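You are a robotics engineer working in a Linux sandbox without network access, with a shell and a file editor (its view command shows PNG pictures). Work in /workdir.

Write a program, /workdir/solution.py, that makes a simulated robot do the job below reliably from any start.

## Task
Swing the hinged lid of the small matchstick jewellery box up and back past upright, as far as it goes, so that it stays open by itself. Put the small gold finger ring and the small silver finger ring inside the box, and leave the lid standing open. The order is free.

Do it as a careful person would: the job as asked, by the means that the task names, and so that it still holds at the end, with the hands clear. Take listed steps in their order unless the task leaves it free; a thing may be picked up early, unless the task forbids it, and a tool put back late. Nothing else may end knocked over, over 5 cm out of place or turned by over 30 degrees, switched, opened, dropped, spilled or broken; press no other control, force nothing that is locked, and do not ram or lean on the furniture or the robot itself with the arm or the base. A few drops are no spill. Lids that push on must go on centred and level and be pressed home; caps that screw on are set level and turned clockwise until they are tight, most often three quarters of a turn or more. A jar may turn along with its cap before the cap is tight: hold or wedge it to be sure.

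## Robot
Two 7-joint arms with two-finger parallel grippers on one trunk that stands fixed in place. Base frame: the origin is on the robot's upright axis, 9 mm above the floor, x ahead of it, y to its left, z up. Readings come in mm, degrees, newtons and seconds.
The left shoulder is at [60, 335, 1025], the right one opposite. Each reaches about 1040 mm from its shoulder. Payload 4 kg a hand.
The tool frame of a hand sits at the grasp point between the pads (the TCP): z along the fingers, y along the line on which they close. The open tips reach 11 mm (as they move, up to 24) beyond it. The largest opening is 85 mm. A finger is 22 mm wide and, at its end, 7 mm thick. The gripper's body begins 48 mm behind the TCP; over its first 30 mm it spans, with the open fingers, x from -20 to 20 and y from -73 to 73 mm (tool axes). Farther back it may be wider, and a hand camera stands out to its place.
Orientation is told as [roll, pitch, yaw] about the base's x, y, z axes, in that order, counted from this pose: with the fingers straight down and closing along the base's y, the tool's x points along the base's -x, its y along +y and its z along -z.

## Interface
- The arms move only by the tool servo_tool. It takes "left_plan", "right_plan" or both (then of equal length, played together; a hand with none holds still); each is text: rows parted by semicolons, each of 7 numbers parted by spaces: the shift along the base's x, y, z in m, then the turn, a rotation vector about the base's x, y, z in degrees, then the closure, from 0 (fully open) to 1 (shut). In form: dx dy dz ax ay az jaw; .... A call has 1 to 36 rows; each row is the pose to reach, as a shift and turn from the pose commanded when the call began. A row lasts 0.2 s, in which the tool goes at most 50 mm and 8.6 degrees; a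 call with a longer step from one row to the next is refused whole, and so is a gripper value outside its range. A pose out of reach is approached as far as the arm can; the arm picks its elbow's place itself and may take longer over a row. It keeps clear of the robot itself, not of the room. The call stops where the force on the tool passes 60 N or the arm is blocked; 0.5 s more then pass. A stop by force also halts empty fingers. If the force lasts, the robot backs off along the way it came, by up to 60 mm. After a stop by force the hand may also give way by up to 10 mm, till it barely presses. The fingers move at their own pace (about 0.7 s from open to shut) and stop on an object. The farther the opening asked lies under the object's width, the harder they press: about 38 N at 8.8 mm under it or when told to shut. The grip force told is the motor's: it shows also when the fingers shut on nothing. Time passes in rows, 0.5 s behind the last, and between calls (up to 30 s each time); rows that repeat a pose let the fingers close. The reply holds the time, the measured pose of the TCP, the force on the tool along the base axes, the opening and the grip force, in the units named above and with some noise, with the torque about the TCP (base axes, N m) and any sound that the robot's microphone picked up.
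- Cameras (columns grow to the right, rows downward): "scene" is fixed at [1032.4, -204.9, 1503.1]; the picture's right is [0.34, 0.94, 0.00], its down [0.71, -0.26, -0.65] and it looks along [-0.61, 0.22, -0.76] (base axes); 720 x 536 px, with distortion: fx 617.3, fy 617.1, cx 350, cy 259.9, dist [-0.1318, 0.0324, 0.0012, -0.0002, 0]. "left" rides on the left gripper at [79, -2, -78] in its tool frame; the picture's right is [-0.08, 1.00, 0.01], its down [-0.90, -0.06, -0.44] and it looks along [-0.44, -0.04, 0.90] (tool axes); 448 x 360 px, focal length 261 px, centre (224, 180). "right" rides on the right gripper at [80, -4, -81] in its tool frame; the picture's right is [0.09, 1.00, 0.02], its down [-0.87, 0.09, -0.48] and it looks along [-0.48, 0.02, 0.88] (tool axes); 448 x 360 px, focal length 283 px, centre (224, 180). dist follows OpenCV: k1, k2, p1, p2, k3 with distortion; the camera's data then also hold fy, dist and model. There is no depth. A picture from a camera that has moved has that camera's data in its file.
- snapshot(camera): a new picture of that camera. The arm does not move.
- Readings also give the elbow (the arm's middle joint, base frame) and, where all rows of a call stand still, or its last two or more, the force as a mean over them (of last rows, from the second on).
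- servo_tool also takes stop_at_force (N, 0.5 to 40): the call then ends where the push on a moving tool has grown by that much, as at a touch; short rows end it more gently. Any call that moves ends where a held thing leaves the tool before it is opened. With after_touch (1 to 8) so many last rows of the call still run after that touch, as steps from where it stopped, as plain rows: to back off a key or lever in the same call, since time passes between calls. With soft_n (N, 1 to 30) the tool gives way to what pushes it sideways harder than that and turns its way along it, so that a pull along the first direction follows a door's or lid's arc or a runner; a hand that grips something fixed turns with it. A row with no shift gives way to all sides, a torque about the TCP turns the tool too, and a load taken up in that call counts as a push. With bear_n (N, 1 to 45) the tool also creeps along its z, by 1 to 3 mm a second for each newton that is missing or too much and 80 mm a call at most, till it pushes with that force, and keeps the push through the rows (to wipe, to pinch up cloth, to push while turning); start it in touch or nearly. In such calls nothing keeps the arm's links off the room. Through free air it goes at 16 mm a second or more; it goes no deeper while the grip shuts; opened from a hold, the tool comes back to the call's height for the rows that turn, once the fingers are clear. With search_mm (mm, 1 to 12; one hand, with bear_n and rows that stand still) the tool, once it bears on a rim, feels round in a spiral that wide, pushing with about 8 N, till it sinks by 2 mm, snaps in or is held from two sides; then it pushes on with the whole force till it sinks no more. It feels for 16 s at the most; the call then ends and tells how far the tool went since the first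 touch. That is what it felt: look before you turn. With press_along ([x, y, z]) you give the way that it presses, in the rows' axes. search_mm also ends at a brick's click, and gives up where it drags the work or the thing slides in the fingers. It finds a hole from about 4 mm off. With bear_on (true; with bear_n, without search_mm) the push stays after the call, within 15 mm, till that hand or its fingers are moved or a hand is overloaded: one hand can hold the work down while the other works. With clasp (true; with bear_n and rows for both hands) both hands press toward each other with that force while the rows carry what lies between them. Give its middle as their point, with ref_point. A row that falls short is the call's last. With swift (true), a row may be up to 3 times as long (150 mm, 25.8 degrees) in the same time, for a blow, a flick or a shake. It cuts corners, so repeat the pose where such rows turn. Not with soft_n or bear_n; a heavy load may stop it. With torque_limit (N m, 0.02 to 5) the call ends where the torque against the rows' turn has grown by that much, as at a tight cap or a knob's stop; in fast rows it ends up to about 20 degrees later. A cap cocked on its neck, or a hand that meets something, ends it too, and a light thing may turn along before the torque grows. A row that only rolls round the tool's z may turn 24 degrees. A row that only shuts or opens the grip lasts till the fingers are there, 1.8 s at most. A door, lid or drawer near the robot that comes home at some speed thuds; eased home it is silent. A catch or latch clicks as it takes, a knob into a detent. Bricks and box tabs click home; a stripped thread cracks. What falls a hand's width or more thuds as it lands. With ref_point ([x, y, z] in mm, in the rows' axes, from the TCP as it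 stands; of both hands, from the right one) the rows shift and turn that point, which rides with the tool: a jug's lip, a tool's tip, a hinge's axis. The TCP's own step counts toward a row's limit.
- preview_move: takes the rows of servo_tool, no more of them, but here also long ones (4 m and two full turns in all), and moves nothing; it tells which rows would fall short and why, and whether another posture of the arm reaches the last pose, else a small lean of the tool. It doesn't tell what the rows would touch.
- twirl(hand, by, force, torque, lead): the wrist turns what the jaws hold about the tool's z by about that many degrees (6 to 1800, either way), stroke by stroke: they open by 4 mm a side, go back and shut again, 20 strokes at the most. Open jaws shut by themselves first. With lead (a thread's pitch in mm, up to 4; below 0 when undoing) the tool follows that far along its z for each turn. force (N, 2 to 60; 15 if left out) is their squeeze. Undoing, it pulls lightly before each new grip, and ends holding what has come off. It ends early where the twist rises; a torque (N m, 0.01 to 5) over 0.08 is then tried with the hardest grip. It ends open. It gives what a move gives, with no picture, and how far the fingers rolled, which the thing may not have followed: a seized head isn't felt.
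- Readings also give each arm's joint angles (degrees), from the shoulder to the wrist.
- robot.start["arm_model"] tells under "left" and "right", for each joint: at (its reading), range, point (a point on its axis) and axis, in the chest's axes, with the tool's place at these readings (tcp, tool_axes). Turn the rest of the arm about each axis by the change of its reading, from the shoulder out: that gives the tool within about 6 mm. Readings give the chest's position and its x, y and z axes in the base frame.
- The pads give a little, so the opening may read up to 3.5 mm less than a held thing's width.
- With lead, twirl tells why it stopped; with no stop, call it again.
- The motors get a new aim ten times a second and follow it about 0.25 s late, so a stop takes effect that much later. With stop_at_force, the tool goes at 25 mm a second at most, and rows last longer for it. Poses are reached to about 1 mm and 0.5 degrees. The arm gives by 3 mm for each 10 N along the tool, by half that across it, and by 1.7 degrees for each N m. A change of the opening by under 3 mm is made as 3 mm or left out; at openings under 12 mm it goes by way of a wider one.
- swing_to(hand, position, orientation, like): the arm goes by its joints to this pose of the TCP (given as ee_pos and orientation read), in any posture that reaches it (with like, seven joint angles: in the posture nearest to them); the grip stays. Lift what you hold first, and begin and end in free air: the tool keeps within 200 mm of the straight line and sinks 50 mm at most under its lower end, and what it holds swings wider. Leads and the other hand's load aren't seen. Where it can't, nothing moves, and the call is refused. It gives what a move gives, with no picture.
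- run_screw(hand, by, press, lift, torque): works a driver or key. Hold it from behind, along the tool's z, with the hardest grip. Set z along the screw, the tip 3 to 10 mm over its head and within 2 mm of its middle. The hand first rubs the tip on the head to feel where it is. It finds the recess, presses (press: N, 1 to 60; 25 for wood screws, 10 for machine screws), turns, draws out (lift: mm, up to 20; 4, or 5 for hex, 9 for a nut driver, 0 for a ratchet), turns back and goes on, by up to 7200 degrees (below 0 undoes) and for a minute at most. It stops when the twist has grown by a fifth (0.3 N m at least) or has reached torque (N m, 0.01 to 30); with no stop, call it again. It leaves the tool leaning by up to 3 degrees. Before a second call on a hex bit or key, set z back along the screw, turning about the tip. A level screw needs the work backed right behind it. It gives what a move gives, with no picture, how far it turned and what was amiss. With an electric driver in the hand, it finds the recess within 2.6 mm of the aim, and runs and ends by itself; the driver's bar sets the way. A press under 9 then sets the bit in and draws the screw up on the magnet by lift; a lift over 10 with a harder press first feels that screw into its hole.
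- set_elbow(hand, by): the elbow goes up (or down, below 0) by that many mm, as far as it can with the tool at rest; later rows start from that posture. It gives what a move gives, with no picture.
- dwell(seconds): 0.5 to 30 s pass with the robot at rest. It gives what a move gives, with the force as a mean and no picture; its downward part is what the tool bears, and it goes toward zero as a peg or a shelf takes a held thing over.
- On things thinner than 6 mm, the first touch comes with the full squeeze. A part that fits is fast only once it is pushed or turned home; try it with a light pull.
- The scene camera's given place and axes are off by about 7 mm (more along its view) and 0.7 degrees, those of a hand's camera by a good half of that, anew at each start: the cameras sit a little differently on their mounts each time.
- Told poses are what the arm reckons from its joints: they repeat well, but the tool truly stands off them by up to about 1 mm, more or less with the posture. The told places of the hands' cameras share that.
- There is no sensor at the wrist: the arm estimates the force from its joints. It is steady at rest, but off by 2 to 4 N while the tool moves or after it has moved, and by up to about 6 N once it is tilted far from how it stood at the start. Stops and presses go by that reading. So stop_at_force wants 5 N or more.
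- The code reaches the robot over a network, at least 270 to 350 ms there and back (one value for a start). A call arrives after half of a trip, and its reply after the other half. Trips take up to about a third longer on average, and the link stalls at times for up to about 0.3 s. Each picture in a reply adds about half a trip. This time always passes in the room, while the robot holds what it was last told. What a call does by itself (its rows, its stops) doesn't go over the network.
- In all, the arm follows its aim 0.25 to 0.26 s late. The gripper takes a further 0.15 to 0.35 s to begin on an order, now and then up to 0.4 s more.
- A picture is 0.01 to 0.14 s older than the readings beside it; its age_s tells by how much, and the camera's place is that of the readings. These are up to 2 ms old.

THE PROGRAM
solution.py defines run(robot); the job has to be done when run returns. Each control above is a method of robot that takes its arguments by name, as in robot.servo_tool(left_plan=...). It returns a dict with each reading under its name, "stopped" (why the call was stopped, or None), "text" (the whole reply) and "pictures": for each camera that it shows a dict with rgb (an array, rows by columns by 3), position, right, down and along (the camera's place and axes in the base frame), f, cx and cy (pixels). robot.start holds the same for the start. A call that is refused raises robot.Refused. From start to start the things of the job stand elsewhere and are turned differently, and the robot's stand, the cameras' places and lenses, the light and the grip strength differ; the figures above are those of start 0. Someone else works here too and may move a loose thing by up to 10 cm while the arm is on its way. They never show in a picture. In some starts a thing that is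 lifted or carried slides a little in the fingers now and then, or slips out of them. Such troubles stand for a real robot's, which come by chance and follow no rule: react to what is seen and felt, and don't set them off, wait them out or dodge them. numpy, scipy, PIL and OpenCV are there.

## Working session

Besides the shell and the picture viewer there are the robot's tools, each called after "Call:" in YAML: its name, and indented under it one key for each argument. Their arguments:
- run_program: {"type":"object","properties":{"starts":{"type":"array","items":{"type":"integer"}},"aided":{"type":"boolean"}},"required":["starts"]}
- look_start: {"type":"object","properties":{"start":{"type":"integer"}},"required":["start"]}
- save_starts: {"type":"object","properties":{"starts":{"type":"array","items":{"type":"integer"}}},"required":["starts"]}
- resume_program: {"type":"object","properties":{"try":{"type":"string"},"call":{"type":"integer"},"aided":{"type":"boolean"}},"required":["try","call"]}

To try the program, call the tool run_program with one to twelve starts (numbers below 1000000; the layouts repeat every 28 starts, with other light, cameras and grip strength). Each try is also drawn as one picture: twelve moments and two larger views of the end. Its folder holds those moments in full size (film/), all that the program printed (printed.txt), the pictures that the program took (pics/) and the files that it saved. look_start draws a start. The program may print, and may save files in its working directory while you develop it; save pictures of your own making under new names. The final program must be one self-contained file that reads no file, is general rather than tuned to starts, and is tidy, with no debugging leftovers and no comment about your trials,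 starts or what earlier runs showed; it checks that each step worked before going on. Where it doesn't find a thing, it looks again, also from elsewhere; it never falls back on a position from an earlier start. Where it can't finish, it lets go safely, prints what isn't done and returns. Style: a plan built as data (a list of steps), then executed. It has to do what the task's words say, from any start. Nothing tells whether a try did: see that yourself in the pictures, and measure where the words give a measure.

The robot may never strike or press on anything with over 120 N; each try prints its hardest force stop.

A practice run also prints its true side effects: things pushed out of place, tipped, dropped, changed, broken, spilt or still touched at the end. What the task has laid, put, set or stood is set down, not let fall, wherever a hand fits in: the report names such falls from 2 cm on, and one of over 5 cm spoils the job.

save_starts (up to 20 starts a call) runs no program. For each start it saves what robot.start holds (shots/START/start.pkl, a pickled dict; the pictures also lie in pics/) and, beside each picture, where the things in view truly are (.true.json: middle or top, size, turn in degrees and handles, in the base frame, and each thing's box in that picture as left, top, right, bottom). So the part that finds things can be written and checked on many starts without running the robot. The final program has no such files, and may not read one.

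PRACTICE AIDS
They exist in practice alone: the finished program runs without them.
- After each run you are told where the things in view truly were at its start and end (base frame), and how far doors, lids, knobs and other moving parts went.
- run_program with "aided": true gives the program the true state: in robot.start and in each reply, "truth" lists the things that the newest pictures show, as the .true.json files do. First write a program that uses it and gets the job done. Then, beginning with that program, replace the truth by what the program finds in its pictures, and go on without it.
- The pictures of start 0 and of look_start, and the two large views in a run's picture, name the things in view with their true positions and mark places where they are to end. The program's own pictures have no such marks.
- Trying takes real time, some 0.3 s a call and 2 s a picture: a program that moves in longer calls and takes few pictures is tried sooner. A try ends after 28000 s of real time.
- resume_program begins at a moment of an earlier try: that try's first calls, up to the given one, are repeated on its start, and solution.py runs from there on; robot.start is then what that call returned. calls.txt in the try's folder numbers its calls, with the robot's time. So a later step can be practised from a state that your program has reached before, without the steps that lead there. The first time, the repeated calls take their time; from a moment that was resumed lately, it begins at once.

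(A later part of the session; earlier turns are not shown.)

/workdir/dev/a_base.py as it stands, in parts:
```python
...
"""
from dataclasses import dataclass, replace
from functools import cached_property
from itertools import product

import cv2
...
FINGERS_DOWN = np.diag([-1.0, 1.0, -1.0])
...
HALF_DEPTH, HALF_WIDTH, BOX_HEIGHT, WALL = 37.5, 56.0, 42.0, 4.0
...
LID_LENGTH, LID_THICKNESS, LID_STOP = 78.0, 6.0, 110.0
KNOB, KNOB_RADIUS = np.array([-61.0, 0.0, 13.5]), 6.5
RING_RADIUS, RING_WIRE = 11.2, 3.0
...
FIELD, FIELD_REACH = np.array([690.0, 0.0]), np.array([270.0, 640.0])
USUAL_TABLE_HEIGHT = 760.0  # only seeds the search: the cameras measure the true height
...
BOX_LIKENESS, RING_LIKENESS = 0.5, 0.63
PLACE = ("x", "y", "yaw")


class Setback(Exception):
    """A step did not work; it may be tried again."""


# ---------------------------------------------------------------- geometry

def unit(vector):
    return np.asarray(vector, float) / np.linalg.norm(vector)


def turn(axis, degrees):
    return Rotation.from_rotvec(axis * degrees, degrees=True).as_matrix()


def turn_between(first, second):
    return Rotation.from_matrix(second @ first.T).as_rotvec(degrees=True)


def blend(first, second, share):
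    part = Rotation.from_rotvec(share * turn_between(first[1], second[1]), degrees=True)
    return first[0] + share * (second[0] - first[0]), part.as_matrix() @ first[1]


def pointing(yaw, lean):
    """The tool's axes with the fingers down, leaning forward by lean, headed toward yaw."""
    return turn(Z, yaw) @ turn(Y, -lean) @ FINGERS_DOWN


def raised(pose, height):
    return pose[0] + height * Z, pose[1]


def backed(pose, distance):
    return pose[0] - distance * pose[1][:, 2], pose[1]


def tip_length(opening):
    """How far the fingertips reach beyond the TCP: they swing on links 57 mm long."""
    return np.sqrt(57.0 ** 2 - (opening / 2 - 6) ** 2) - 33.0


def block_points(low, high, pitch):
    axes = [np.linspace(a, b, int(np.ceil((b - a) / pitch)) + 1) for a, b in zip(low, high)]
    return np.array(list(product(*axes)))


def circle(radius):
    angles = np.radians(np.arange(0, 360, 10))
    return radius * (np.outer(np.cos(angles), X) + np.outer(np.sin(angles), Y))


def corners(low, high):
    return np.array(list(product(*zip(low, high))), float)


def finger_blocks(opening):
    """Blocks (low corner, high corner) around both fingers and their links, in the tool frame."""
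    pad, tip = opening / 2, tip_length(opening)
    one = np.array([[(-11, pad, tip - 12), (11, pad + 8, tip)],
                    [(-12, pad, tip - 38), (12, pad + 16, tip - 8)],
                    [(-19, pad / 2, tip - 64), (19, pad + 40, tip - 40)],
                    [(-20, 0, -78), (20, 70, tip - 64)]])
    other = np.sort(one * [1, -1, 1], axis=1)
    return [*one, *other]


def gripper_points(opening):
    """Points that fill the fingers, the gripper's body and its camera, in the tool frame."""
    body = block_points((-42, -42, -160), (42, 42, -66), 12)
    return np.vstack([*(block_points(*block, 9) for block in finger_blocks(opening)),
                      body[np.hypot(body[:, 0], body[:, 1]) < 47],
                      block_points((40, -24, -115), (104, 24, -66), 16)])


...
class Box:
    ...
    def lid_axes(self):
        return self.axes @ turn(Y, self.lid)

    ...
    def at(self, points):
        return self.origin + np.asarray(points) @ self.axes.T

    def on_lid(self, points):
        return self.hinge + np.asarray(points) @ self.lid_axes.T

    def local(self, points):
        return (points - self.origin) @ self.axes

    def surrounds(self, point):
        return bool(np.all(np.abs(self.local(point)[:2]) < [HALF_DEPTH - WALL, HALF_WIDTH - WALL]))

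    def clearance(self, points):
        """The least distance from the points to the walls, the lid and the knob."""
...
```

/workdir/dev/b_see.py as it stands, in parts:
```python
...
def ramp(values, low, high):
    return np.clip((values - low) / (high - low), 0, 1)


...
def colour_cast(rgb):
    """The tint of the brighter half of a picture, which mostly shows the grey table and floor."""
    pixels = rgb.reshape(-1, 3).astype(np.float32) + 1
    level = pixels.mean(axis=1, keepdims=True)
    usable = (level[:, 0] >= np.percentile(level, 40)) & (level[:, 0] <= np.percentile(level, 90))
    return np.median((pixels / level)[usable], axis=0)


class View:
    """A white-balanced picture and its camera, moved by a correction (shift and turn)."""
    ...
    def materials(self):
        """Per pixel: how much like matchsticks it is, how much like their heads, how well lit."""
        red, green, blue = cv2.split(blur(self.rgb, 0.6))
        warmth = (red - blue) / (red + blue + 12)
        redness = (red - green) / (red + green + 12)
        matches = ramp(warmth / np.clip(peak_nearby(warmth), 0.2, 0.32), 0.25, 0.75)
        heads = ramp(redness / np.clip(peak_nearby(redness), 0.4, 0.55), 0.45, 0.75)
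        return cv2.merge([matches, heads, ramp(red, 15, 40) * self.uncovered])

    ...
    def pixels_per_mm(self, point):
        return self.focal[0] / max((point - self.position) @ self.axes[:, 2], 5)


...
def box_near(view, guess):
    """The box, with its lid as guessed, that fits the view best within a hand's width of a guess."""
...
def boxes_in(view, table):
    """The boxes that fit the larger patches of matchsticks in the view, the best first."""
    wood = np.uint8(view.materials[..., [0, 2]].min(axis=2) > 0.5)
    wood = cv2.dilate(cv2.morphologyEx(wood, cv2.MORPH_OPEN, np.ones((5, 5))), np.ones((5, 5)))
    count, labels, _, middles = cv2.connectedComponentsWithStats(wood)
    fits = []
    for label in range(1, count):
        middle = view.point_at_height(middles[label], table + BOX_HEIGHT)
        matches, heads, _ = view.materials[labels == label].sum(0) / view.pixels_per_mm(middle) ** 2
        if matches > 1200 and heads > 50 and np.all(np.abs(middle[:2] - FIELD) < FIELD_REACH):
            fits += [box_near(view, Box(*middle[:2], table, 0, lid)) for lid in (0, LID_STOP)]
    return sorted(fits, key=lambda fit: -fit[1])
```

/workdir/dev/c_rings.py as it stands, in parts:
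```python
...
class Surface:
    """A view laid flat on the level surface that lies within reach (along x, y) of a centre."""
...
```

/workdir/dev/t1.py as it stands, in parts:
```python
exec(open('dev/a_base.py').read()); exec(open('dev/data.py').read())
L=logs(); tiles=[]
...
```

```bash
cd /workdir && cat > dev/d_hand.py <<'E'


# ---------------------------------------------------------------- the hands

class Hand:
    """One arm with its gripper and its camera."""

    EASY_POSTURE = [-15, 20, -45, 85, 15, 82, 140]

    def __init__(self, robot, side):
        self.robot, self.side, self.sign = robot, side, 1 if side == "left" else -1
        model = robot.start["arm_model"][side]
        shoulder, elbow, wrist = np.array(model["point"])[[1, 3, 5]]
        self.shoulder = robot.start["chest position"] + shoulder
        self.span = np.linalg.norm(elbow - shoulder) + np.linalg.norm(wrist - elbow)
        self.wrist_length = np.linalg.norm(model["tcp"] - wrist)
        self.cast, self.correction = 1.0, np.zeros(6)
        self.calibrated = self.parked = False
        self.read(robot.start)
        self.aim, self.asked_opening = self.pose, FULL_OPENING

    def read(self, reply):
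        angles = Rotation.from_euler("xyz", reply[self.side + "_orientation"], degrees=True)
        self.pose = np.array(reply[self.side + "_ee_pos"]), angles.as_matrix() @ FINGERS_DOWN
        self.opening = reply[self.side + "_opening"]

    def holds(self, width):
        return self.asked_opening < width and abs(self.opening - width) < 2.5

    def reaches(self, *poses):
        wrists = np.array([backed(pose, self.wrist_length)[0] for pose in poses])
        return np.linalg.norm(wrists - self.shoulder, axis=1).max() < self.span - 14

    def bearing(self, point):
        return np.degrees(np.arctan2(point[1] - self.shoulder[1], point[0] - self.shoulder[0]))

    def move(self, *poses, step=45, opening=None, touch=None):
        """Goes through the poses. Given a touch (N), it stops at one and tells whether it did."""
        self.asked_opening, self.parked = opening or self.asked_opening, False
        jaw = 1 - self.asked_opening / FULL_OPENING
        way = in_steps([self.aim, *poses], step)
        while way:
            part, way = way[:20], way[20:]
            rows = [[*(position - self.aim[0]) / 1000, *turn_between(self.aim[1], axes), jaw]
                    for position, axes in part]
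            plan = "; ".join(" ".join(f"{value:.5f}" for value in row) for row in rows)
            options = {"stop_at_force": touch} if touch else {}
            reply = self.robot.servo_tool(**{self.side + "_plan": plan}, **options)
            self.read(reply)
            self.aim = self.pose
            if reply["stopped"] and touch:
                return True
            if reply["stopped"] or not matches(self.pose, part[-1]):
                raise Setback(f"the {self.side} hand stopped: {reply['stopped'] or 'out of reach'}")
            # Rows count from the commanded pose, which the readings tell only with noise.
            self.aim = part[-1] if touch else blend(part[-1], self.pose, 0.3)
        return False

    def grip(self, opening):
        self.move(self.aim, self.aim, opening=opening)

    def park(self):
        """Goes high and to its own side, and there takes up an easy posture if it can."""
        if not self.parked:
            position, yaw = [450.0, 280.0 * self.sign, 1060.0], 15.0 * self.sign
            with suppress(Setback):
                self.move((np.array(position), pointing(yaw, 0)))
            with suppress(self.robot.Refused):
                self.read(self.robot.swing_to(hand=self.side, position=position,
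                                              orientation=[0, 0, yaw], like=self.EASY_POSTURE))
                self.aim = self.pose
            self.parked = True

    def picture(self):
        return self.robot.snapshot(camera=self.side)["pictures"][self.side]

    def look(self):
        fingers = [carried(self.pose, corners(*block)) for block in finger_blocks(self.opening)]
        return View(self.picture(), self.cast, self.correction, fingers)

    def look_down_at(self, point, distance=260, yaw=0):
        """A view of the point from as steeply above as the arm's reach allows."""
        eye_to_point = distance * unit([-0.22, 0, 1])
        poses = [(point - axes @ (HAND_CAMERA + eye_to_point), axes)
                 for axes in (pointing(yaw, lean) for lean in range(0, 50, 3))]
        poses = [raised(pose, max(0, point[2] + TRAVEL_HEIGHT - pose[0][2])) for pose in poses]
        self.move(next(filter(self.reaches, poses), poses[-1]), opening=FULL_OPENING)
        return self.look()
E
cat > dev/e_job.py <<'E'


# ---------------------------------------------------------------- planning the hands' poses

def knob_pose(box, lid, hand, lean):
    """Holds the knob near the pads' lower corner; the pose turns with the lid."""
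    box = replace(box, lid=lid)
    axes = box.lid_axes @ pointing(-18 * hand.sign, lean)
    return box.on_lid(KNOB + 3 * Z) - axes @ [5, 0, 18.5], axes


def cage_pose(box, lid, hand, slant):
    """Has the lid's side edge loosely between the fingers, with one fingertip under the lid."""
    box = replace(box, lid=lid)
    along = box.axes @ unit([slant, -0.85 * hand.sign, -0.44])
    across = hand.sign * unit(np.cross(along, box.lid_axes[:, 2]))
    axes = np.column_stack([across, np.cross(along, across), along])
    fingertip = [0, hand.sign * CAGE_OPENING / 2, tip_length(CAGE_OPENING)]
    return box.on_lid([-57, 34 * hand.sign, 0]) - axes @ fingertip, axes


def reachable(hand, pose_at, box, lids, choices):
    """The hand's pose as a function of the lid's angle, for the first choice within its reach."""
    for choice in choices:
        if hand.reaches(*(pose_at(box, lid, hand, choice) for lid in lids)):
            return lambda lid: pose_at(box, lid, hand, choice)
    raise Setback(f"the lid is out of the {hand.side} hand's reach")


def room_for_gripper(box, poses, opening):
    return box.clearance(np.vstack([carried(pose, gripper_points(opening)) for pose in poses]))


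def way_down_to(grasp):
    return [backed(raised(grasp, 45), 100), raised(grasp, 45), grasp]


def grasps_of(ring, hand):
    """The hand's grasps of the ring from outside, each with how awkward it is."""
    tip = tip_length(RING_OPENING)
    pad = block_points((-11, 18, tip), (11, 26, tip), 2)
    for swivel, (lean, offset) in product(range(0, 200, 15), GRASP_LEANS):
        yaw = hand.bearing(ring.position) + hand.sign * swivel
        axes = pointing(yaw, lean)
        pose = standing_on(ring.position, axes, [offset, 0, tip], fingertips(RING_OPENING))
        if abs(yaw) < 165 and hand.reaches(*way_down_to(pose)):
            clutter = ring.surface.clutter(carried(pose, np.vstack([pad, pad * [1, -1, 1]])))
            crossing = max(0, -hand.sign * ring.position[1])
            yield (abs(lean) + abs(offset) + abs(swivel - 30) / 15 + crossing / 4
                   + 400 * max(0, clutter - 0.03)), hand, pose


def choose_grasp(ring, hands, box, margins):
    """The hand and grasp that keep the gripper and its camera's sight clear of the box, if any."""
    options = sorted((option for hand in hands for option in grasps_of(ring, hand)),
                     key=lambda option: option[0])
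    for margin, (_, hand, pose) in product(margins, options):
        sight = np.linspace(ring.position, carried(raised(pose, 45), HAND_CAMERA), 40)
        if box.clearance(sight) > max(margin, 7) and all(
                room_for_gripper(box, [passed], RING_OPENING) > margin
                for passed in reversed(in_steps(way_down_to(pose), 20))):
            return hand, pose
    return None


def resting_pose(hand, grasp, ring, spot, yaw):
    """The pose that brings a ring, as the grasp took it, down on a spot and as level as it can."""
    position, axes = grasp
    rim = (ring.position + circle(RING_RADIUS) - position) @ axes
    lowest = np.vstack([rim, fingertips(RING_RELEASE)])
    grasp_lean = np.degrees(np.arcsin(-axes[2, 0]))
    for lean in sorted(range(4, 40, 4), key=lambda lean: abs(lean - grasp_lean)):
        pose = standing_on(spot, pointing(yaw, lean), rim.mean(axis=0), lowest)
        if hand.reaches(raised(pose, 80)):
            return pose
    raise Setback(f"the place for the ring is out of the {hand.side} hand's reach")


def low_way(box, start, goal):
    """A way to carry a ring close over the table that rises only where the box is in the way."""
    def lift_needed(pose):
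        return next(lift for lift in count(0, 5)
                    if room_for_gripper(box, [raised(pose, lift)], RING_RELEASE) >= margin)

    margin = min(10, room_for_gripper(box, [start], RING_RELEASE))
    _, side, height = box.local(start[0])
    beside = box.at([-15, np.copysign(HALF_WIDTH + 90, side), height]), start[1]
    under_goal = raised(goal, start[0][2] - goal[0][2])
    ways = []
    for route in ([start, under_goal], [start, beside, under_goal]):
        poses = [start, *in_steps(route, 15)]
        lifts = ndimage.maximum_filter1d([lift_needed(pose) for pose in poses], 3)
        ways.append([*map(raised, poses, lifts), goal])
    return min(ways, key=lambda way: max(box.table + 95, *(pose[0][2] for pose in way)))


# ---------------------------------------------------------------- the job

class Job:
    """What is known of the box and the rings, and the steps that act on them.

    A step returns at once if its work is done, and raises Setback unless it sees that it worked.
    """

    def __init__(self, robot):
        self.robot = robot
        self.hands = {side: Hand(robot, side) for side in ("left", "right")}
        self.box = None
        self.last_places = {}
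        self.stowed = set()

    @property
    def table(self):
        return self.box.table if self.box else USUAL_TABLE_HEIGHT

    @property
    def lid_is_open(self):
        return bool(self.box) and self.box.lid == LID_STOP

    def undone(self):
        return ([] if self.lid_is_open else ["the lid is not seen to stand open"]) + [
            f"the {metal} ring is not seen in the box" for metal in METALS
            if metal not in self.stowed]

    # ------------------------------------------------------------ sharing the room

    def other(self, hand):
        return self.hands["right" if hand.side == "left" else "left"]

    def hand_for(self, point):
        """The hand on the point's side, with the other one out of its way."""
        hand = self.hands["left" if point[1] > 0 else "right"]
        self.other(hand).park()
        return hand

    def withdraw(self, hand):
        if hand.aim[0][2] < self.table + TRAVEL_HEIGHT - 10:
            out = backed(hand.aim, 70)
            hand.move(out, step=15)
            hand.move(backed(raised(out, max(0, self.table + TRAVEL_HEIGHT - out[0][2])), 1))

    def clear_hands(self):
        """Sets down or lets go of what the hands hold and takes them out of the way."""
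        for hand in self.hands.values():
            if not hand.parked:
                with suppress(Setback, self.robot.Refused):
                    hand.grip(hand.asked_opening)
                    if hand.holds(2 * RING_RADIUS):
                        hand.move(raised(hand.aim, self.table - hand.aim[0][2]), step=3, touch=6)
                    hand.grip(max(hand.asked_opening, RING_RELEASE))
                with suppress(Setback, self.robot.Refused):
                    self.withdraw(hand)
                hand.park()

    # ------------------------------------------------------------ looking

    def overviews(self):
        """Views of the table from one place after another."""
        for hand in self.hands.values():
            hand.park()
        picture = self.robot.snapshot(camera="scene")["pictures"]["scene"]
        yield View(picture, colour_cast(picture["rgb"]))
        for (x, y), sign in product(LOOKOUTS, (1, -1)):
            point = np.array([x, y * sign, self.table])
            yield self.hand_for(point).look_down_at(point, distance=320)

    def rings_in(self, view, centre, reach):
        return Surface(view, np.array([*centre[:2], self.table]), reach).rings()

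    def box_guesses(self):
        if self.box:
            yield self.box
        for view in self.overviews():
            yield from (box for box, score in boxes_in(view, self.table) if score > BOX_LIKENESS)

    def ring_guesses(self, metal):
        if metal in self.last_places:
            yield self.last_places.pop(metal)
        for view in self.overviews():
            rings = self.rings_in(view, FIELD, FIELD_REACH)
            yield from (ring.position for ring in sorted(rings, key=lambda r: r.metal != metal))

    def track_box(self, view):
        """Measures the box's place anew; tells whether it has stayed where it was."""
        box, score = fit_box([view], self.box, PLACE)
        if score < BOX_LIKENESS + 0.1:
            box, score = max((box, score), box_near(view, self.box), key=lambda fit: fit[1])
        if score < BOX_LIKENESS:
            raise Setback("the box is not seen as it was")
        shift, self.box = np.linalg.norm(box.origin - self.box.origin), box
        return shift < 8

    def measure_lid(self, hand, expected):
        guess = replace(self.box, lid=expected)
        box, score = fit_box([hand.look()], guess, (*PLACE, "lid"))
        if score < BOX_LIKENESS or box.lid < expected - 12:
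            raise Setback("the lid has not come along")
        return box

    def find_ring(self, metal):
        for guess in self.ring_guesses(metal):
            point = np.array([*guess[:2], self.table])
            hand = self.hand_for(point)
            for yaw in (0, 70 * hand.sign):
                view = hand.look_down_at(point, yaw=yaw)
                for ring in self.rings_in(view, point, 130):
                    if ring.metal == metal:
                        if np.linalg.norm(point - self.box.origin) < 130:
                            self.track_box(view)
                        self.note(ring)
                        return ring
        raise Setback(f"the {metal} ring is nowhere to be seen")

    def note(self, ring):
        self.last_places[ring.metal] = ring.position
        self.stowed.discard(ring.metal)
        if self.box.surrounds(ring.position):
            self.stowed.add(ring.metal)

    # ------------------------------------------------------------ handling a ring

    def pick_up(self, ring):
        """Gives the hand that holds the ring, its pose at the grasp, and the ring as it lay."""
        choice = choose_grasp(ring, self.hands.values(), self.box, margins=(10, 5, 1))
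        if not choice:
            raise Setback(f"no hand can get at the {ring.metal} ring")
        hand, grasp = choice
        self.other(hand).park()
        hand.move(*way_down_to(grasp)[:-1], opening=RING_OPENING)
        seen = next(iter(self.rings_in(hand.look(), ring.position, 10)), None)
        if not seen:
            raise Setback(f"the {ring.metal} ring is no longer where it was")
        grasp = grasp[0] + seen.position - ring.position, grasp[1]
        if hand.move(raised(grasp, 7), step=5, touch=8):
            raise Setback(f"the fingers met something above the {ring.metal} ring")
        hand.move(raised(grasp, -8), step=1, touch=6)
        hand.grip(RING_GRIP)
        hand.move(raised(grasp, 20), step=8)
        if not hand.holds(2 * RING_RADIUS):
            raise Setback(f"the fingers missed the {ring.metal} ring")
        return hand, grasp, seen

    def move_ring(self, ring, spot):
        """Lays the ring on a spot of the box's frame, and gives it as it is seen afterwards."""
        hand, grasp, ring = self.pick_up(ring)

        def rest():
            return resting_pose(hand, grasp, ring, self.box.at(spot), self.box.yaw)

        try:
            for _ in range(3):
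                hand.move(*low_way(self.box, hand.aim, raised(rest(), 48)))
                if spot[2] == 0 or self.track_box(hand.look()):
                    break
            else:
                raise Setback("the box does not stay in its place")
            hand.move(raised(rest(), 48))
            if hand.move(raised(rest(), 12), step=5, touch=8):
                raise Setback(f"the {ring.metal} ring did not go down freely")
            hand.move(raised(rest(), 0.5), step=2, touch=6)
            hand.grip(RING_RELEASE)
        finally:
            self.last_places[ring.metal] = hand.pose[0]
        self.withdraw(hand)
        return self.find_ring(ring.metal)

    # ------------------------------------------------------------ the steps

    def calibrate_camera(self, side):
        hand = self.hands[side]
        if hand.calibrated:
            return
        hand.park()
        for shift in ([0, 0, 0], [20, 60 * hand.sign, -70]):
            pose, shots = (hand.aim[0] + shift, hand.aim[1]), []
            for opening in (FULL_OPENING, 56, RING_OPENING, 13):
                hand.move(pose, pose, opening=opening)
                shots.append((hand.picture(), hand.pose, hand.opening))
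            hand.cast = colour_cast(shots[0][0]["rgb"])
            correction, share = calibrate_on_pads(shots)
            if share > 0.6:
                hand.correction, hand.calibrated = correction, True
                return
        raise Setback("the pads are not seen clearly")

    def find_box(self):
        for guess in self.box_guesses():
            view = self.hand_for(guess.origin).look_down_at(guess.origin)
            free = PLACE if self.box else (*PLACE, "table")
            box, score = max((fit_box([view], box_near(view, replace(guess, lid=lid))[0], free)
                              for lid in (0, LID_STOP)), key=lambda fit: fit[1])
            if score > BOX_LIKENESS and abs(box.table - USUAL_TABLE_HEIGHT) < 25:
                self.box = box
                return view
        raise Setback("the box is nowhere to be seen")

    def free_ring(self, metal):
        """Moves the ring to a bare spot beside the box if the open lid would bar the way to it."""
        def is_free(ring):
            return choose_grasp(ring, self.hands.values(), replace(self.box, lid=LID_STOP), [18])

        if self.lid_is_open:
            return
        ring = self.find_ring(metal)
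        if is_free(ring):
            return
        side = np.sign(self.box.local(ring.position)[1])
        spots = block_points((-50, 130, 0), (10, 190, 0), 15) * [1, side, 1]
        middle = self.box.at(spots.mean(axis=0))
        surface = Surface(self.hand_for(middle).look_down_at(middle), middle, 100)
        patch = block_points((-35, -35, 0), (35, 35, 0), 2)
        spot = spots[surface.clutter(self.box.at(spots)[:, None] + patch).argmin()]
        if not is_free(self.move_ring(ring, spot)):
            raise Setback(f"the {metal} ring is still too near the lid")

    def open_lid(self):
        if self.lid_is_open:
            return
        lifter = self.hand_for(self.box.origin)
        swinger = self.other(lifter)

        def knob_arc():
            return reachable(lifter, knob_pose, self.box, (0, HANDOVER), (43, 50, 57))

        def cage_arc(box):
            return reachable(swinger, cage_pose, box, (HANDOVER, 70, LID_STOP), (0.3, 0.45, 0.6))

        views = [lifter.look_down_at(self.box.origin)]
        self.track_box(views[0])
        swinger.move(raised(backed(cage_arc(self.box)(HANDOVER), 100), 40), opening=CAGE_OPENING)
        lifter.move(*(backed(knob_arc()(0), way) for way in (110, 24)), opening=KNOB_OPENING)
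        views += [swinger.look(), lifter.look()]
        if not self.track_box(views[-1]):
            raise Setback("the box has been moved")
        self.box, _ = fit_box(views, self.box, (*PLACE, "table"))

        knob = knob_arc()
        lifter.move(backed(knob(0), 22))
        lifter.move(knob(0), step=4, touch=8)
        lifter.grip(KNOB_GRIP)
        if not lifter.holds(2 * KNOB_RADIUS):
            raise Setback("the fingers missed the knob")
        lifter.move(*(raised(knob(lid), 1) for lid in np.linspace(0, HANDOVER, 20)))

        ajar = self.measure_lid(swinger, HANDOVER)
        arc = [cage_arc(ajar)(lid) for lid in np.linspace(ajar.lid - 7, LID_STOP - 4, 20)]
        swinger.move(backed(arc[0], 45))
        swinger.move(arc[0], step=10)
        lifter.grip(KNOB_OPENING - 4)
        lifter.move(backed(lifter.aim, 30), step=15)
        lifter.move((lifter.aim[0] + [-90, 150 * lifter.sign, 70], pointing(0, 12)))
        swinger.move(*arc[1:], step=8)
        self.withdraw(swinger)
        # Past upright and untouched, the lid can only rest against its stop.
        self.box = replace(self.measure_lid(swinger, LID_STOP), lid=LID_STOP)
        lifter.park()
        swinger.park()

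    def stow_ring(self, metal):
        if metal in self.stowed:
            return
        ring = self.find_ring(metal)
        if metal not in self.stowed:
            taken = [self.box.local(self.last_places[other])[1] for other in self.stowed]
            side = -taken[0] if taken else self.box.local(ring.position)[1]
            self.move_ring(ring, np.array([-2, np.copysign(18, side), WALL]))
        if metal not in self.stowed:
            raise Setback(f"the {metal} ring has come down outside the box")

    def inspect(self):
        view = self.find_box()
        self.stowed.clear()
        for ring in self.rings_in(view, self.box.origin, 130):
            self.note(ring)
        if self.undone():
            raise Setback(", ".join(self.undone()))


@dataclass(frozen=True)
class Step:
    name: str
    action: Callable
    arguments: tuple = ()
    tries: int = 2
    essential: bool = False


PLAN = [
    Step("calibrate the left camera", Job.calibrate_camera, ("left",), tries=1),
    Step("calibrate the right camera", Job.calibrate_camera, ("right",), tries=1),
    Step("find the box", Job.find_box, essential=True),
    Step("get the gold ring clear of the lid", Job.free_ring, ("gold",), tries=3),
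    Step("get the silver ring clear of the lid", Job.free_ring, ("silver",), tries=3),
    Step("open the lid", Job.open_lid, tries=5, essential=True),
    Step("put the gold ring in the box", Job.stow_ring, ("gold",), tries=6),
    Step("put the silver ring in the box", Job.stow_ring, ("silver",), tries=6),
    Step("check the lid and the rings", Job.inspect),
]


def run(robot):
    """Works through the plan; after a setback it clears the hands and starts from the top."""
    job, setbacks, pending = Job(robot), Counter(), list(PLAN)
    while pending:
        step = pending.pop(0)
        try:
            step.action(job, *step.arguments)
        except (Setback, robot.Refused) as trouble:
            print(f"Setback while trying to {step.name}: {trouble}")
            job.clear_hands()
            setbacks[step] += 1
            if step.essential and setbacks[step] == step.tries:
                break
            pending = [step for step in PLAN if setbacks[step] < step.tries]
    job.clear_hands()
    if job.undone():
        print(f"Not done: {', '.join(job.undone())}.")
    else:
        print("Done: the lid stands open and both rings lie in the box.")
E
python - <<'E'
s=open('dev/a_base.py').read()
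s=s.replace('''from dataclasses import dataclass, replace
from functools import cached_property
from itertools import product
''','''from collections import Counter
from contextlib import suppress
from dataclasses import dataclass, replace
from functools import cached_property, lru_cache
from itertools import count, product
from typing import Callable
''')
s=s.replace('''PLACE = ("x", "y", "yaw")
''','''PLACE = ("x", "y", "yaw")
METALS = ("gold", "silver")
LOOKOUTS = [(600, 150), (600, 420), (760, 100), (760, 350)]  # mirrored for the right hand

FULL_OPENING, KNOB_OPENING, KNOB_GRIP, CAGE_OPENING = 85, 32, 9, 30
RING_OPENING, RING_GRIP, RING_RELEASE = 34, 17, 29
HAND_CAMERA = np.array([79.0, 0.0, -79.0])  # roughly, in the tool frame
TRAVEL_HEIGHT = 170.0  # of the TCP over the table: the fingers pass over the open lid
HANDOVER = 38.0  # the lid's angle at which the second hand takes it
# Leans of a ring grasp, each with how far off the pads' middle the ring is then taken.
GRASP_LEANS = [(0, 0), (0, 6), (0, -6), (5, 4), (-5, -4), (10, 6.5), (-10, -6.5),
               (15, 7.5), (-15, -7.5), (20, 8.5), (25, 8.5), (30, 9)]
''')
s=s.replace('''def pointing(''','''def matches(first, second):
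    return (np.linalg.norm(second[0] - first[0]) < 4
            and np.linalg.norm(turn_between(first[1], second[1])) < 2.5)


def in_steps(poses, step):
    """The way through the poses, without the first, in steps of limited length and turn."""
    way = []
    for start, end in zip(poses, poses[1:]):
        parts = int(np.ceil(max(1, np.linalg.norm(end[0] - start[0]) / step,
                                np.linalg.norm(turn_between(start[1], end[1])) / 8)))
        way += [blend(start, end, (part + 1) / parts) for part in range(parts)]
    return way


def pointing(''')
s=s.replace('''def tip_length(''','''def carried(pose, points):
    """Where points of the tool frame are at a pose."""
    return pose[0] + np.asarray(points) @ pose[1].T


def standing_on(spot, axes, middle, points):
    """The pose with the tool's point middle over a spot and its lowest point level with it."""
    position = spot - axes @ middle
    position[2] = spot[2] - np.min(points @ axes[2])
    return position, axes


def tip_length(''')
s=s.replace('''def finger_blocks(''','''def fingertips(opening):
    return np.array([(x, 0, tip_length(opening)) for x in (-11, 11)])


def finger_blocks(''')
s=s.replace('def gripper_points(','@lru_cache\ndef gripper_points(')
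open('dev/a_base.py','w').write(s)
s=open('dev/b_see.py').read()
s=s.replace('count, labels, _, middles','_, labels, _, middles').replace('for label in range(1, count)','for label in range(1, len(middles))')
s=s.replace('''        matches, heads, _ = view.materials[labels == label].sum(0) / view.pixels_per_mm(middle) ** 2
        if matches > 1200''','''        sticks, heads, _ = view.materials[labels == label].sum(0) / view.pixels_per_mm(middle) ** 2
        if sticks > 1200''')
s=s.replace('        matches = ramp(','        sticks = ramp(').replace('cv2.merge([matches,','cv2.merge([sticks,')
open('dev/b_see.py','w').write(s)
E
cat > dev/z_log.py <<'E'


# ---- development only
import sys, pickle, traceback
np.set_printoptions(precision=1, suppress=True, linewidth=200)
_LOG = open('trace.txt', 'w')
def _p(*a): print(*a, file=_LOG, flush=True)
def _b(b): return f'({b.x:.1f} {b.y:.1f} {b.table:.1f} yaw {b.yaw:.1f} lid {b.lid:.1f})'
_fit = fit_box
def fit_box(views, box, free, **k):
    r = _fit(views, box, free, **k)
    who = sys._getframe(1).f_code.co_name
    if not k and sys._getframe(2).f_code.co_name not in ('boxes_in', '<listcomp>'): _p('   fit', who, len(views), _b(r[0]), f'{r[1]:.2f}')
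    return r
_cal = calibrate_on_pads
def calibrate_on_pads(shots):
    r = _cal(shots); _p('   cal', r[0], r[1]); return r
_rings = Surface.rings
def _r(self):
    r = _rings(self); _p('   rings', [(x.metal, x.position, round(float(x.score), 2)) for x in r]); return r
Surface.rings = _r
_choose = choose_grasp
def choose_grasp(ring, hands, box, margins):
    r = _choose(ring, hands, box, margins)
    _p('   grasp', margins, r and (r[0].side, Rotation.from_matrix(r[1][1] @ FINGERS_DOWN).as_euler('xyz', degrees=True), (ring.position - r[1][0]) @ r[1][1], round(room_for_gripper(box, [r[1]], 34), 1)))
    return r
_SHOTS = []
_look = Hand.look
def _l(self):
    v = _look(self); _SHOTS.append(dict(n=self.robot.n, who=sys._getframe(1).f_code.co_name, cam=self.side, pose=self.pose, opening=self.opening, cast=self.cast, correction=self.correction)); return v
Hand.look = _l
class _Proxy:
    def __init__(self, robot): self.r, self.start, self.Refused, self.n = robot, robot.start, robot.Refused, 0
    def __getattr__(self, name):
        def call(**k):
            f = sys._getframe(1); chain = []
            while f and f.f_code.co_name != 'run': chain.append(f.f_code.co_name); f = f.f_back
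            try: r = getattr(self.r, name)(**k)
            except self.Refused as e: _p('REFUSED', name, str(e)[:150]); raise
            self.n += 1
            side = k.get('hand') or ('left' if 'left_plan' in k else 'right' if 'right_plan' in k else None)
            who = '<'.join(c for c in chain if c not in ('move', 'picture', '_l', 'look'))
            if side: _p(self.n, r['t'], name[:5], side[0], np.array(r[side + '_ee_pos']), np.array(r[side + '_orientation']).round().astype(int), r[side + '_opening'], np.array(r[side + '_joint angles']).round().astype(int), np.array(r[side + '_force']), who, (r['stopped'] or '')[:60], [v for q, v in r.items() if 'sound' in q or 'heard' in q] or '')
            else: _p(self.n, 'snap', k.get('camera'), who)
            return r
        return call
_run = run
def run(robot):
    try: _run(_Proxy(robot))
    finally: pickle.dump(_SHOTS, open('shots.pkl', 'wb'))
E
cat > dev/build.sh <<'E'
cd /workdir; cat dev/a_base.py dev/b_see.py dev/c_rings.py dev/d_hand.py dev/e_job.py $1 > solution.py; python -c "import solution" && wc -l solution.py; rm -rf __pycache__ trace.txt
E
sh dev/build.sh dev/z_log.py
```

```text
1121 solution.py
```

Call:
run_program:
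  starts: [0,6]

```text
start 0: the program ran to its end; ended at 221 s after 124 calls; force stops 0; side effects: none; picture: runs/009_start0/film.png
truly, at the start (base frame, mm): jewellery box lid middle [679.0, -89.0, 796.0], turned to -0.0 degrees (shut 0.0, open 110.0); gold ring middle [573.0, 271.0, 752.0], turned 57.0 degrees; jewellery box top [681.0, -89.0, 755.0], turned -96.0 degrees; silver ring middle [681.0, -198.0, 753.0], turned -70.0 degrees; matchstick jewellery box middle [681.0, -89.0, 772.0], turned -96.0 degrees; bangle middle [680.0, 213.0, 753.0], turned -96.0 degrees
truly, at the end (base frame, mm): jewellery box lid middle [739.0, -96.0, 829.0], turned to 110.0 degrees (shut 0.0, open 110.0); gold ring middle [687.0, -70.0, 756.0], turned 28.0 degrees; jewellery box top [686.0, -89.0, 755.0], turned -98.0 degrees; silver ring middle [682.0, -107.0, 757.0], turned 16.0 degrees; bangle middle [680.0, 213.0, 753.0], turned -96.0 degrees; matchstick jewellery box middle [686.0, -89.0, 772.0], turned -98.0 degrees
truly, parts that move: jewellery box lid turns from 0 (shut) to 110 (open) degrees: -0 at the start, -0 to 110 on the way, 110 at the end; tweezer leg turns from 0 (shut) to 4 (open) degrees: -0 at the start, -0 to -0 on the way, -0 at the end
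Setback while trying to put the gold ring in the box: the left hand stopped: stopped in row 17 (left hand): the held thing left the tool; the commanded pose is now the measured one
Done: the lid stands open and both rings lie in the box.

start 6: the program ran to its end; ended at 352 s after 199 calls; force stops 0; side effects: none; picture: runs/009_start6/film.png
truly, at the start (base frame, mm): jewellery box lid middle [668.0, 14.0, 809.0], turned to -0.0 degrees (shut 0.0, open 110.0); gold ring middle [735.0, 78.0, 765.0], turned -166.0 degrees; silver ring middle [612.0, -150.0, 765.0], turned 157.0 degrees; bangle middle [634.0, 313.0, 765.0], turned -89.0 degrees; matchstick jewellery box middle [670.0, 14.0, 784.0], turned -89.0 degrees; match middle [789.0, 376.0, 765.0], turned -115.0 degrees
truly, at the end (base frame, mm): jewellery box lid middle [725.0, 15.0, 842.0], turned to 110.0 degrees (shut 0.0, open 110.0); gold ring middle [737.0, 77.0, 765.0], turned -168.0 degrees; jewellery box top [672.0, 13.0, 767.0], turned -88.0 degrees; silver ring middle [671.0, -6.0, 769.0], turned 172.0 degrees; bangle middle [634.0, 313.0, 765.0], turned -89.0 degrees; matchstick jewellery box middle [672.0, 13.0, 784.0], turned -88.0 degrees
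truly, parts that move: jewellery box lid turns from 0 (shut) to 110 (open) degrees: -0 at the start, -0 to 110 on the way, 110 at the end; tweezer leg turns from 0 (shut) to 4 (open) degrees: -0 at the start, -0 to -0 on the way, -0 at the end
Setback while trying to get the gold ring clear of the lid: no hand can get at the gold ring
Setback while trying to get the gold ring clear of the lid: the right hand stopped: stopped in row 3 (right hand): the held thing left the tool; the commanded pose is now the measured one
Setback while trying to get the gold ring clear of the lid: the fingers missed the gold ring
Setback while trying to put the gold ring in the box: no hand can get at the gold ring
Setback while trying to put the gold ring in the box: no hand can get at the gold ring
Setback while trying to put the gold ring in the box: no hand can get at the gold ring
Setback while trying to put the gold ring in the box: no hand can get at the gold ring
Setback while trying to put the gold ring in the box: no hand can get at the gold ring
Setback while trying to put the gold ring in the box: no hand can get at the gold ring
Setback while trying to check the lid and the rings: the gold ring is not seen in the box
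Setback while trying to check the lid and the rings: the gold ring is not seen in the box
Not done: the gold ring is not seen in the box.
```

```bash
cd /workdir && cut -c1-190 runs/009_start6/trace.txt | sed -n 18,110p; grep -E '^   ' runs/009_start0/trace.txt | cut -c1-170
```

```text
17 20.8 servo r [ 449.9 -280.3 1060.1] [  0   0 -15] 34.3 [-26  16 -43  89  12  79 146] [ 0.2 -0.5  0.7] calibrate_camera  
18 snap right calibrate_camera
19 23.2 servo r [ 449.9 -280.3 1060.1] [  0   0 -15] 13.3 [-26  16 -43  89  12  79 146] [ 0.3 -0.5  0.7] calibrate_camera  
20 snap right calibrate_camera
   cal [ 4.4  0.7 -0.6  0.  -0.   0. ] 0.9947916666666666
21 26.2 servo l [ 450.3  279.9 1060.3] [ 0  0 15] 13.3 [-26  17 -45  89  12  79 146] [-0.3 -0.7 -0.3] park<overviews<box_guesses<find_box  
22 27.3 swing l [ 450.3  279.9 1060.3] [ 0  0 15] 13.3 [-26  17 -45  89  12  79 146] [-0.2 -0.7 -0.3] park<overviews<box_guesses<find_box  
23 28.3 servo r [ 449.9 -280.3 1060.1] [  0   0 -15] 13.3 [-26  16 -43  89  12  79 146] [ 0.3 -0.5  0.7] park<overviews<box_guesses<find_box  
24 29.4 swing r [ 449.9 -280.3 1060.1] [  0   0 -15] 13.3 [-26  16 -43  89  12  79 146] [ 0.3 -0.5  0.7] park<overviews<box_guesses<find_box  
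25 snap scene overviews<box_guesses<find_box
26 33.5 servo l [672.4  12.9 936.5] [ 0 -3  0] 85.3 [ 20  62 -36  29  33  91 143] [-0.6 -1.2 -0.4] look_down_at<find_box  
27 snap left look_down_at<find_box
   fit box_near 1 (671.0 13.7 760.0 yaw 1.0 lid 0.0) 0.86
   fit <genexpr> 1 (669.5 13.8 765.1 yaw 1.0 lid 0.0) 0.91
   fit box_near 1 (598.5 14.9 760.0 yaw -1.2 lid 110.0) 0.45
   fit <genexpr> 1 (618.5 14.8 734.9 yaw -0.1 lid 110.0) 0.48
28 37.4 servo l [ 449.2  280.2 1059.3] [ 0  0 15] 85.3 [-26  16 -44  90  12  78 146] [-0.6  1.1 -0.2] park<overviews<ring_guesses<find_ring<free_ring  
29 38.4 swing l [ 449.2  280.1 1059.5] [ 0  0 15] 85.3 [-26  16 -44  90  12  79 146] [-0.5  0.6  0. ] park<overviews<ring_guesses<find_ring<free_ring  
30 snap scene overviews<ring_guesses<find_ring<free_ring
   rings [('gold', array([726.6,  78.6, 765.1]), 0.85), ('silver', array([ 602.6, -146.4,  765.1]), 0.8)]
31 41.7 servo l [723.5  79.  941.9] [ 0 -8  0] 85.3 [ 14  60 -36  34  35  84 148] [ 0.2 -0.1 -0.3] look_down_at<find_ring<free_ring  
32 snap left look_down_at<find_ring<free_ring
   rings [('gold', array([734.2,  78.2, 765.1]), 0.85)]
   fit track_box 1 (670.0 14.5 765.1 yaw 1.2 lid 0.0) 0.89
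   grasp [18] None
33 43.8 servo l [668.6 173.6 940.7] [0 0 0] 85.3 [  1  54 -38  50  30  84 151] [ 0.6 -1.4 -0.4] look_down_at<free_ring  
34 snap left look_down_at<free_ring
   grasp (10, 5, 1) None
35 45.6 servo l [669.9 173.8 940.2] [0 0 0] 85.3 [  1  54 -38  49  30  84 151] [ 0.3 -0.6 -0.7] grip<clear_hands  
36 46.9 servo l [669.9 173.8 940.2] [0 0 0] 85.3 [  1  54 -38  49  30  84 151] [ 0.3 -0.7 -0.7] grip<clear_hands  
37 49.4 servo l [ 449.6  279.7 1060.4] [ 0  0 15] 85.3 [-27  17 -45  90  12  79 146] [ 0.5 -0.5 -1.2] park<clear_hands  
38 50.5 swing l [ 450.2  279.5 1060.2] [ 0  0 15] 85.3 [-27  17 -45  89  12  79 146] [ 0.5 -0.3 -1.3] park<clear_hands  
39 54.0 servo l [674.8  16.2 943.5] [ 0 -6  0] 85.3 [ 19  60 -36  35  34  87 141] [-0.1 -0.8 -1.7] look_down_at<find_box  
40 snap left look_down_at<find_box
   fit box_near 1 (669.5 13.9 765.1 yaw 1.1 lid 0.0) 0.91
   fit <genexpr> 1 (669.5 13.9 765.1 yaw 1.1 lid 0.0) 0.91
   fit box_near 1 (601.6 13.2 765.1 yaw 0.7 lid 110.0) 0.48
   fit <genexpr> 1 (601.4 13.7 765.1 yaw 0.3 lid 110.0) 0.48
41 57.1 servo l [729.5  78.4 940.4] [ 0 -9  0] 85.3 [ 14  61 -36  32  35  84 148] [-1.4  0.   0.2] look_down_at<find_ring<free_ring  
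42 snap left look_down_at<find_ring<free_ring
   rings [('gold', array([733.8,  77.8, 765.1]), 0.84)]
   fit track_box 1 (670.3 14.6 765.1 yaw 1.3 lid 0.0) 0.86
   grasp [18] None
43 59.9 servo l [670.1 174.  939.3] [0 0 0] 85.3 [  1  54 -38  48  30  85 151] [0.2 0.3 0.2] look_down_at<free_ring  
44 snap left look_down_at<free_ring
   grasp (10, 5, 1) ('right', array([   0. ,   15. , -148.6]), array([-7.7,  0. , 23.8]), np.float64(3.1))
45 63.6 servo l [ 450.8  279.9 1059.6] [ 0  0 15] 85.3 [-27  17 -46  90  12  78 146] [-0.8 -0.9  0.2] park<pick_up<move_ring<free_ring  
46 64.7 swing l [ 450.8  279.6 1059.5] [ 0  0 15] 85.3 [-26  16 -44  90  12  78 146] [-1.7 -0.3 -0.3] park<pick_up<move_ring<free_ring  
47 69.7 servo r [734.8  78.4 834.3] [   0   15 -148] 34.3 [30 71 -5 25  5 70 -1] [ 1.7  1.4 -0.4] pick_up<move_ring<free_ring  
48 snap right pick_up<move_ring<free_ring
   rings [('gold', array([734.4,  78.4, 765.1]), 0.9)]
49 72.8 servo r [735.6  79.4 796.5] [   0   15 -148] 34.3 [30 73 -5 28  5 65 -1] [0.9 0.6 1.4] pick_up<move_ring<free_ring  
50 76.6 servo r [735.6  79.1 787.7] [   0   15 -148] 34.3 [30 73 -5 28  5 64 -1] [ 1.1 -2.1  1.9] pick_up<move_ring<free_ring stopped in row 15 (right hand): the force on the tool change 
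51 78.3 servo r [735.8  79.4 789. ] [   0   15 -148] 21.6 [30 73 -5 28  5 64 -1] [1.4 0.2 3. ] grip<pick_up<move_ring<free_ring  
52 79.7 servo r [735.4  79.1 801.3] [   0   15 -148] 14.8 [30 72 -5 28  5 65 -1] [1.  1.2 0.1] pick_up<move_ring<free_ring stopped in row 3 (right hand): the held thing left the tool; 
53 81.0 servo r [735.5  79.1 801.5] [   0   15 -148] 17.9 [30 72 -5 28  5 65 -1] [1.  0.9 0.7] grip<clear_hands  
54 82.7 servo r [735.4  79.1 801.4] [   0   15 -148] 28.9 [30 72 -5 28  5 65 -1] [1.  1.  0.7] grip<clear_hands  
55 84.5 servo r [720.5  69.8 869.6] [   0   15 -148] 28.9 [30 65 -5 32  5 68 -1] [ 1.3 -0.3  0.4] withdraw<clear_hands  
56 86.0 servo r [718.9  70.1 935.6] [   0   15 -148] 28.9 [30 64 -5 22  5 79 -1] [1.5 0.4 2.9] withdraw<clear_hands  
57 90.3 servo r [ 449.8 -280.3 1059.5] [  0   0 -15] 28.9 [-24  16 -41  90  10  78 147] [1.7 1.9 0.8] park<clear_hands  
58 91.4 swing r [ 449.9 -280.  1059.7] [  0   0 -15] 28.9 [-24  16 -41  90  11  78 147] [1.5 1.6 1. ] park<clear_hands  
59 94.8 servo l [674.4  14.9 942.9] [ 0 -6  0] 85.3 [ 20  60 -36  34  34  87 141] [ 0.5 -0.4  0.3] look_down_at<find_box  
60 snap left look_down_at<find_box
   fit box_near 1 (669.4 13.8 765.1 yaw 1.0 lid 0.0) 0.90
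   fit <genexpr> 1 (669.4 13.8 765.1 yaw 1.0 lid 0.0) 0.90
   fit box_near 1 (601.3 11.8 765.1 yaw 1.8 lid 110.0) 0.48
   fit <genexpr> 1 (601.3 12.3 765.1 yaw 1.6 lid 110.0) 0.48
61 98.0 servo l [728.7  76.9 941.8] [ 0 -9  0] 85.3 [ 14  61 -35  31  35  85 148] [-0.7  0.4 -0.9] look_down_at<find_ring<free_ring  
62 snap left look_down_at<find_ring<free_ring
   rings [('gold', array([737.4,  76.4, 765.1]), 0.87)]
   fit track_box 1 (670.4 14.4 765.1 yaw 1.0 lid 0.0) 0.89
   grasp [18] None
63 100.1 servo l [669.8 173.9 939.9] [0 0 0] 85.3 [  1  54 -38  49  30  84 151] [-1.2 -0.1  0.2] look_down_at<free_ring  
64 snap left look_down_at<free_ring
   grasp (10, 5, 1) ('left', array([ -0. , -10. ,  -5.9]), array([ 6.6, -0. , 23.7]), np.float64(3.3))
65 102.9 servo l [739.5  76.  834.1] [  0 -10  -6] 33.5 [ 12  66 -34  42  37  70 150] [-0.1  1.3 -0.2] pick_up<move_ring<free_ring  
66 snap left pick_up<move_ring<free_ring
   rings [('gold', array([736. ,  76.5, 765.1]), 0.76)]
67 106.6 servo l [738.5  76.3 797.3] [  0 -10  -6] 33.5 [ 11  68 -35  45  39  66 148] [-0.2 -0.7 -1. ] pick_up<move_ring<free_ring  
68 110.4 servo l [738.6  76.4 788.5] [  0 -10  -6] 33.5 [ 11  69 -35  45  39  65 148] [0.6 1.  0.8] pick_up<move_ring<free_ring stopped in row 15 (left hand): the force on the tool changed 
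69 112.1 servo l [738.6  75.7 791.4] [  0 -10  -6] 16.9 [ 11  68 -35  45  39  65 148] [0.2 0.7 2.8] grip<pick_up<move_ring<free_ring  
70 114.3 servo l [738.   76.3 807.4] [  0 -10  -6] 16.9 [ 11  67 -35  46  39  66 148] [ 0.  -0.8 -0.2] pick_up<move_ring<free_ring  
71 115.6 servo l [738.   76.3 807.6] [  0 -10  -6] 16.9 [ 11  67 -35  46  39  66 148] [ 0.  -0.8 -0.2] grip<clear_hands  
72 117.4 servo l [738.   76.3 807.6] [  0 -10  -6] 28.9 [ 11  67 -35  46  39  66 148] [ 0.  -0.8 -0.2] grip<clear_hands  
73 119.2 servo l [725.3  77.9 877.2] [  0 -10  -6] 28.9 [ 10  61 -36  46  37  71 149] [-0.4 -0.1 -1.2] withdraw<clear_hands  
74 120.5 servo l [725.3  78.  935.2] [  0 -10  -6] 28.9 [ 12  59 -36  39  36  79 152] [ 0.9 -0.8 -1.6] withdraw<clear_hands  
75 123.3 servo l [ 449.4  280.4 1059. ] [ 0  0 15] 28.9 [-26  16 -44  90  12  78 146] [-0.1 -0.4  0.3] park<clear_hands  
76 124.4 swing l [ 450.4  279.9 1059.2] [ 0  0 15] 28.9 [-26  17 -44  89  12  79 146] [ 0.2 -0.2  0.6] park<clear_hands  
77 127.8 servo l [675.6  15.8 944. ] [ 0 -6  0] 85.3 [ 19  59 -36  35  34  86 141] [ 1.1  0.9 -1.2] look_down_at<find_box  
78 snap left look_down_at<find_box
   fit box_near 1 (669.5 13.7 765.1 yaw 1.0 lid 0.0) 0.91
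   fit <genexpr> 1 (669.6 13.6 765.1 yaw 1.0 lid 0.0) 0.91
   fit box_near 1 (601.7 10.6 765.1 yaw 2.5 lid 110.0) 0.48
   cal [ 2.3  0.9  3.1  0.  -0.1 -0.2] 0.9947916666666666
   cal [3.1 1.6 3.2 0.  0.  0.2] 0.9947916666666666
   fit box_near 1 (679.7 -89.0 760.0 yaw -5.2 lid 0.0) 0.81
   fit <genexpr> 1 (680.9 -89.1 751.9 yaw -5.2 lid 0.0) 0.89
   fit box_near 1 (619.5 -81.3 760.0 yaw -6.7 lid 110.0) 0.47
   fit <genexpr> 1 (635.7 -84.6 721.1 yaw -5.3 lid 110.0) 0.52
   rings [('gold', array([583.6, 275.6, 751.9]), 0.9), ('silver', array([ 687.6, -196.4,  751.9]), 0.88)]
   rings [('gold', array([572.2, 271.2, 751.9]), 0.75)]
   grasp [18] ('left', array([ 0. ,  0. , -7.1]), array([ 0. ,  0. , 22.9]), np.float64(239.3))
   rings [('gold', array([583.6, 275.6, 751.9]), 0.9), ('silver', array([ 687.6, -196.4,  751.9]), 0.88)]
   rings [('silver', array([ 681.2, -198.8,  751.9]), 0.9)]
   fit track_box 1 (679.9 -90.0 751.9 yaw -5.2 lid 0.0) 0.88
   grasp [18] ('right', array([  0. ,   0. , -92.8]), array([ 0. ,  0. , 22.9]), np.float64(20.5))
   fit track_box 1 (680.5 -89.0 751.9 yaw -5.2 lid 0.0) 0.88
   fit track_box 1 (679.4 -89.6 751.9 yaw -5.4 lid 0.0) 0.83
   fit open_lid 3 (680.6 -89.0 751.2 yaw -5.2 lid 0.0) 0.84
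   fit measure_lid 1 (685.7 -90.5 751.2 yaw -6.0 lid 33.5) 0.79
   fit measure_lid 1 (687.0 -89.1 751.2 yaw -8.2 lid 109.8) 0.82
   rings [('gold', array([571.8, 271.8, 751.2]), 0.81)]
   grasp (10, 5, 1) ('left', array([ 0. ,  0. , 22.9]), array([ 0. ,  0. , 22.9]), np.float64(241.6))
   rings [('gold', array([571.9, 270.9, 751.2]), 0.9)]
   fit box_near 1 (777.0 -102.0 751.2 yaw -7.5 lid 0.0) 0.42
   fit <genexpr> 1 (777.0 -103.3 751.2 yaw -8.3 lid 0.0) 0.42
   fit box_near 1 (686.6 -89.2 751.2 yaw -7.8 lid 110.0) 0.77
   fit <genexpr> 1 (686.6 -89.2 751.2 yaw -7.8 lid 110.0) 0.77
   rings [('gold', array([639.1,  71.8, 751.2]), 0.93)]
   grasp (10, 5, 1) ('left', array([0. , 0. , 5.5]), array([ 0. ,  0. , 22.9]), np.float64(38.8))
   rings [('gold', array([638.7,  71.4, 751.2]), 0.93)]
   fit track_box 1 (685.7 -88.4 751.2 yaw -8.2 lid 110.0) 0.86
   rings [('gold', array([689.3, -70.5, 751.2]), 0.94), ('silver', array([ 682.3, -197.5,  751.2]), 0.88)]
   fit track_box 1 (687.0 -89.1 751.2 yaw -7.9 lid 110.0) 0.75
   rings [('gold', array([687.8, -69.2, 751.2]), 0.95), ('silver', array([ 681.8, -198.2,  751.2]), 0.89)]
   fit track_box 1 (686.2 -90.0 751.2 yaw -7.7 lid 110.0) 0.78
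   grasp (10, 5, 1) ('right', array([  0. ,   0. , -92.7]), array([ 0. ,  0. , 22.9]), np.float64(23.8))
   rings [('silver', array([ 679.4, -197.1,  751.2]), 0.91)]
   fit track_box 1 (685.3 -89.8 751.2 yaw -7.8 lid 110.0) 0.83
   rings [('gold', array([688.5, -70. , 751.2]), 0.93), ('silver', array([ 684.5, -107. ,  751.2]), 0.89)]
   fit track_box 1 (686.6 -89.4 751.2 yaw -7.8 lid 110.0) 0.80
   fit box_near 1 (776.6 -102.4 751.2 yaw -7.6 lid 0.0) 0.42
   fit <genexpr> 1 (776.9 -101.4 751.2 yaw -8.0 lid 0.0) 0.42
   fit box_near 1 (686.4 -89.2 751.2 yaw -7.8 lid 110.0) 0.77
   fit <genexpr> 1 (686.5 -89.3 751.2 yaw -7.8 lid 110.0) 0.77
   rings [('gold', array([689.1, -70.7, 751.2]), 0.94), ('silver', array([ 684.1, -106.7,  751.2]), 0.9)]
```

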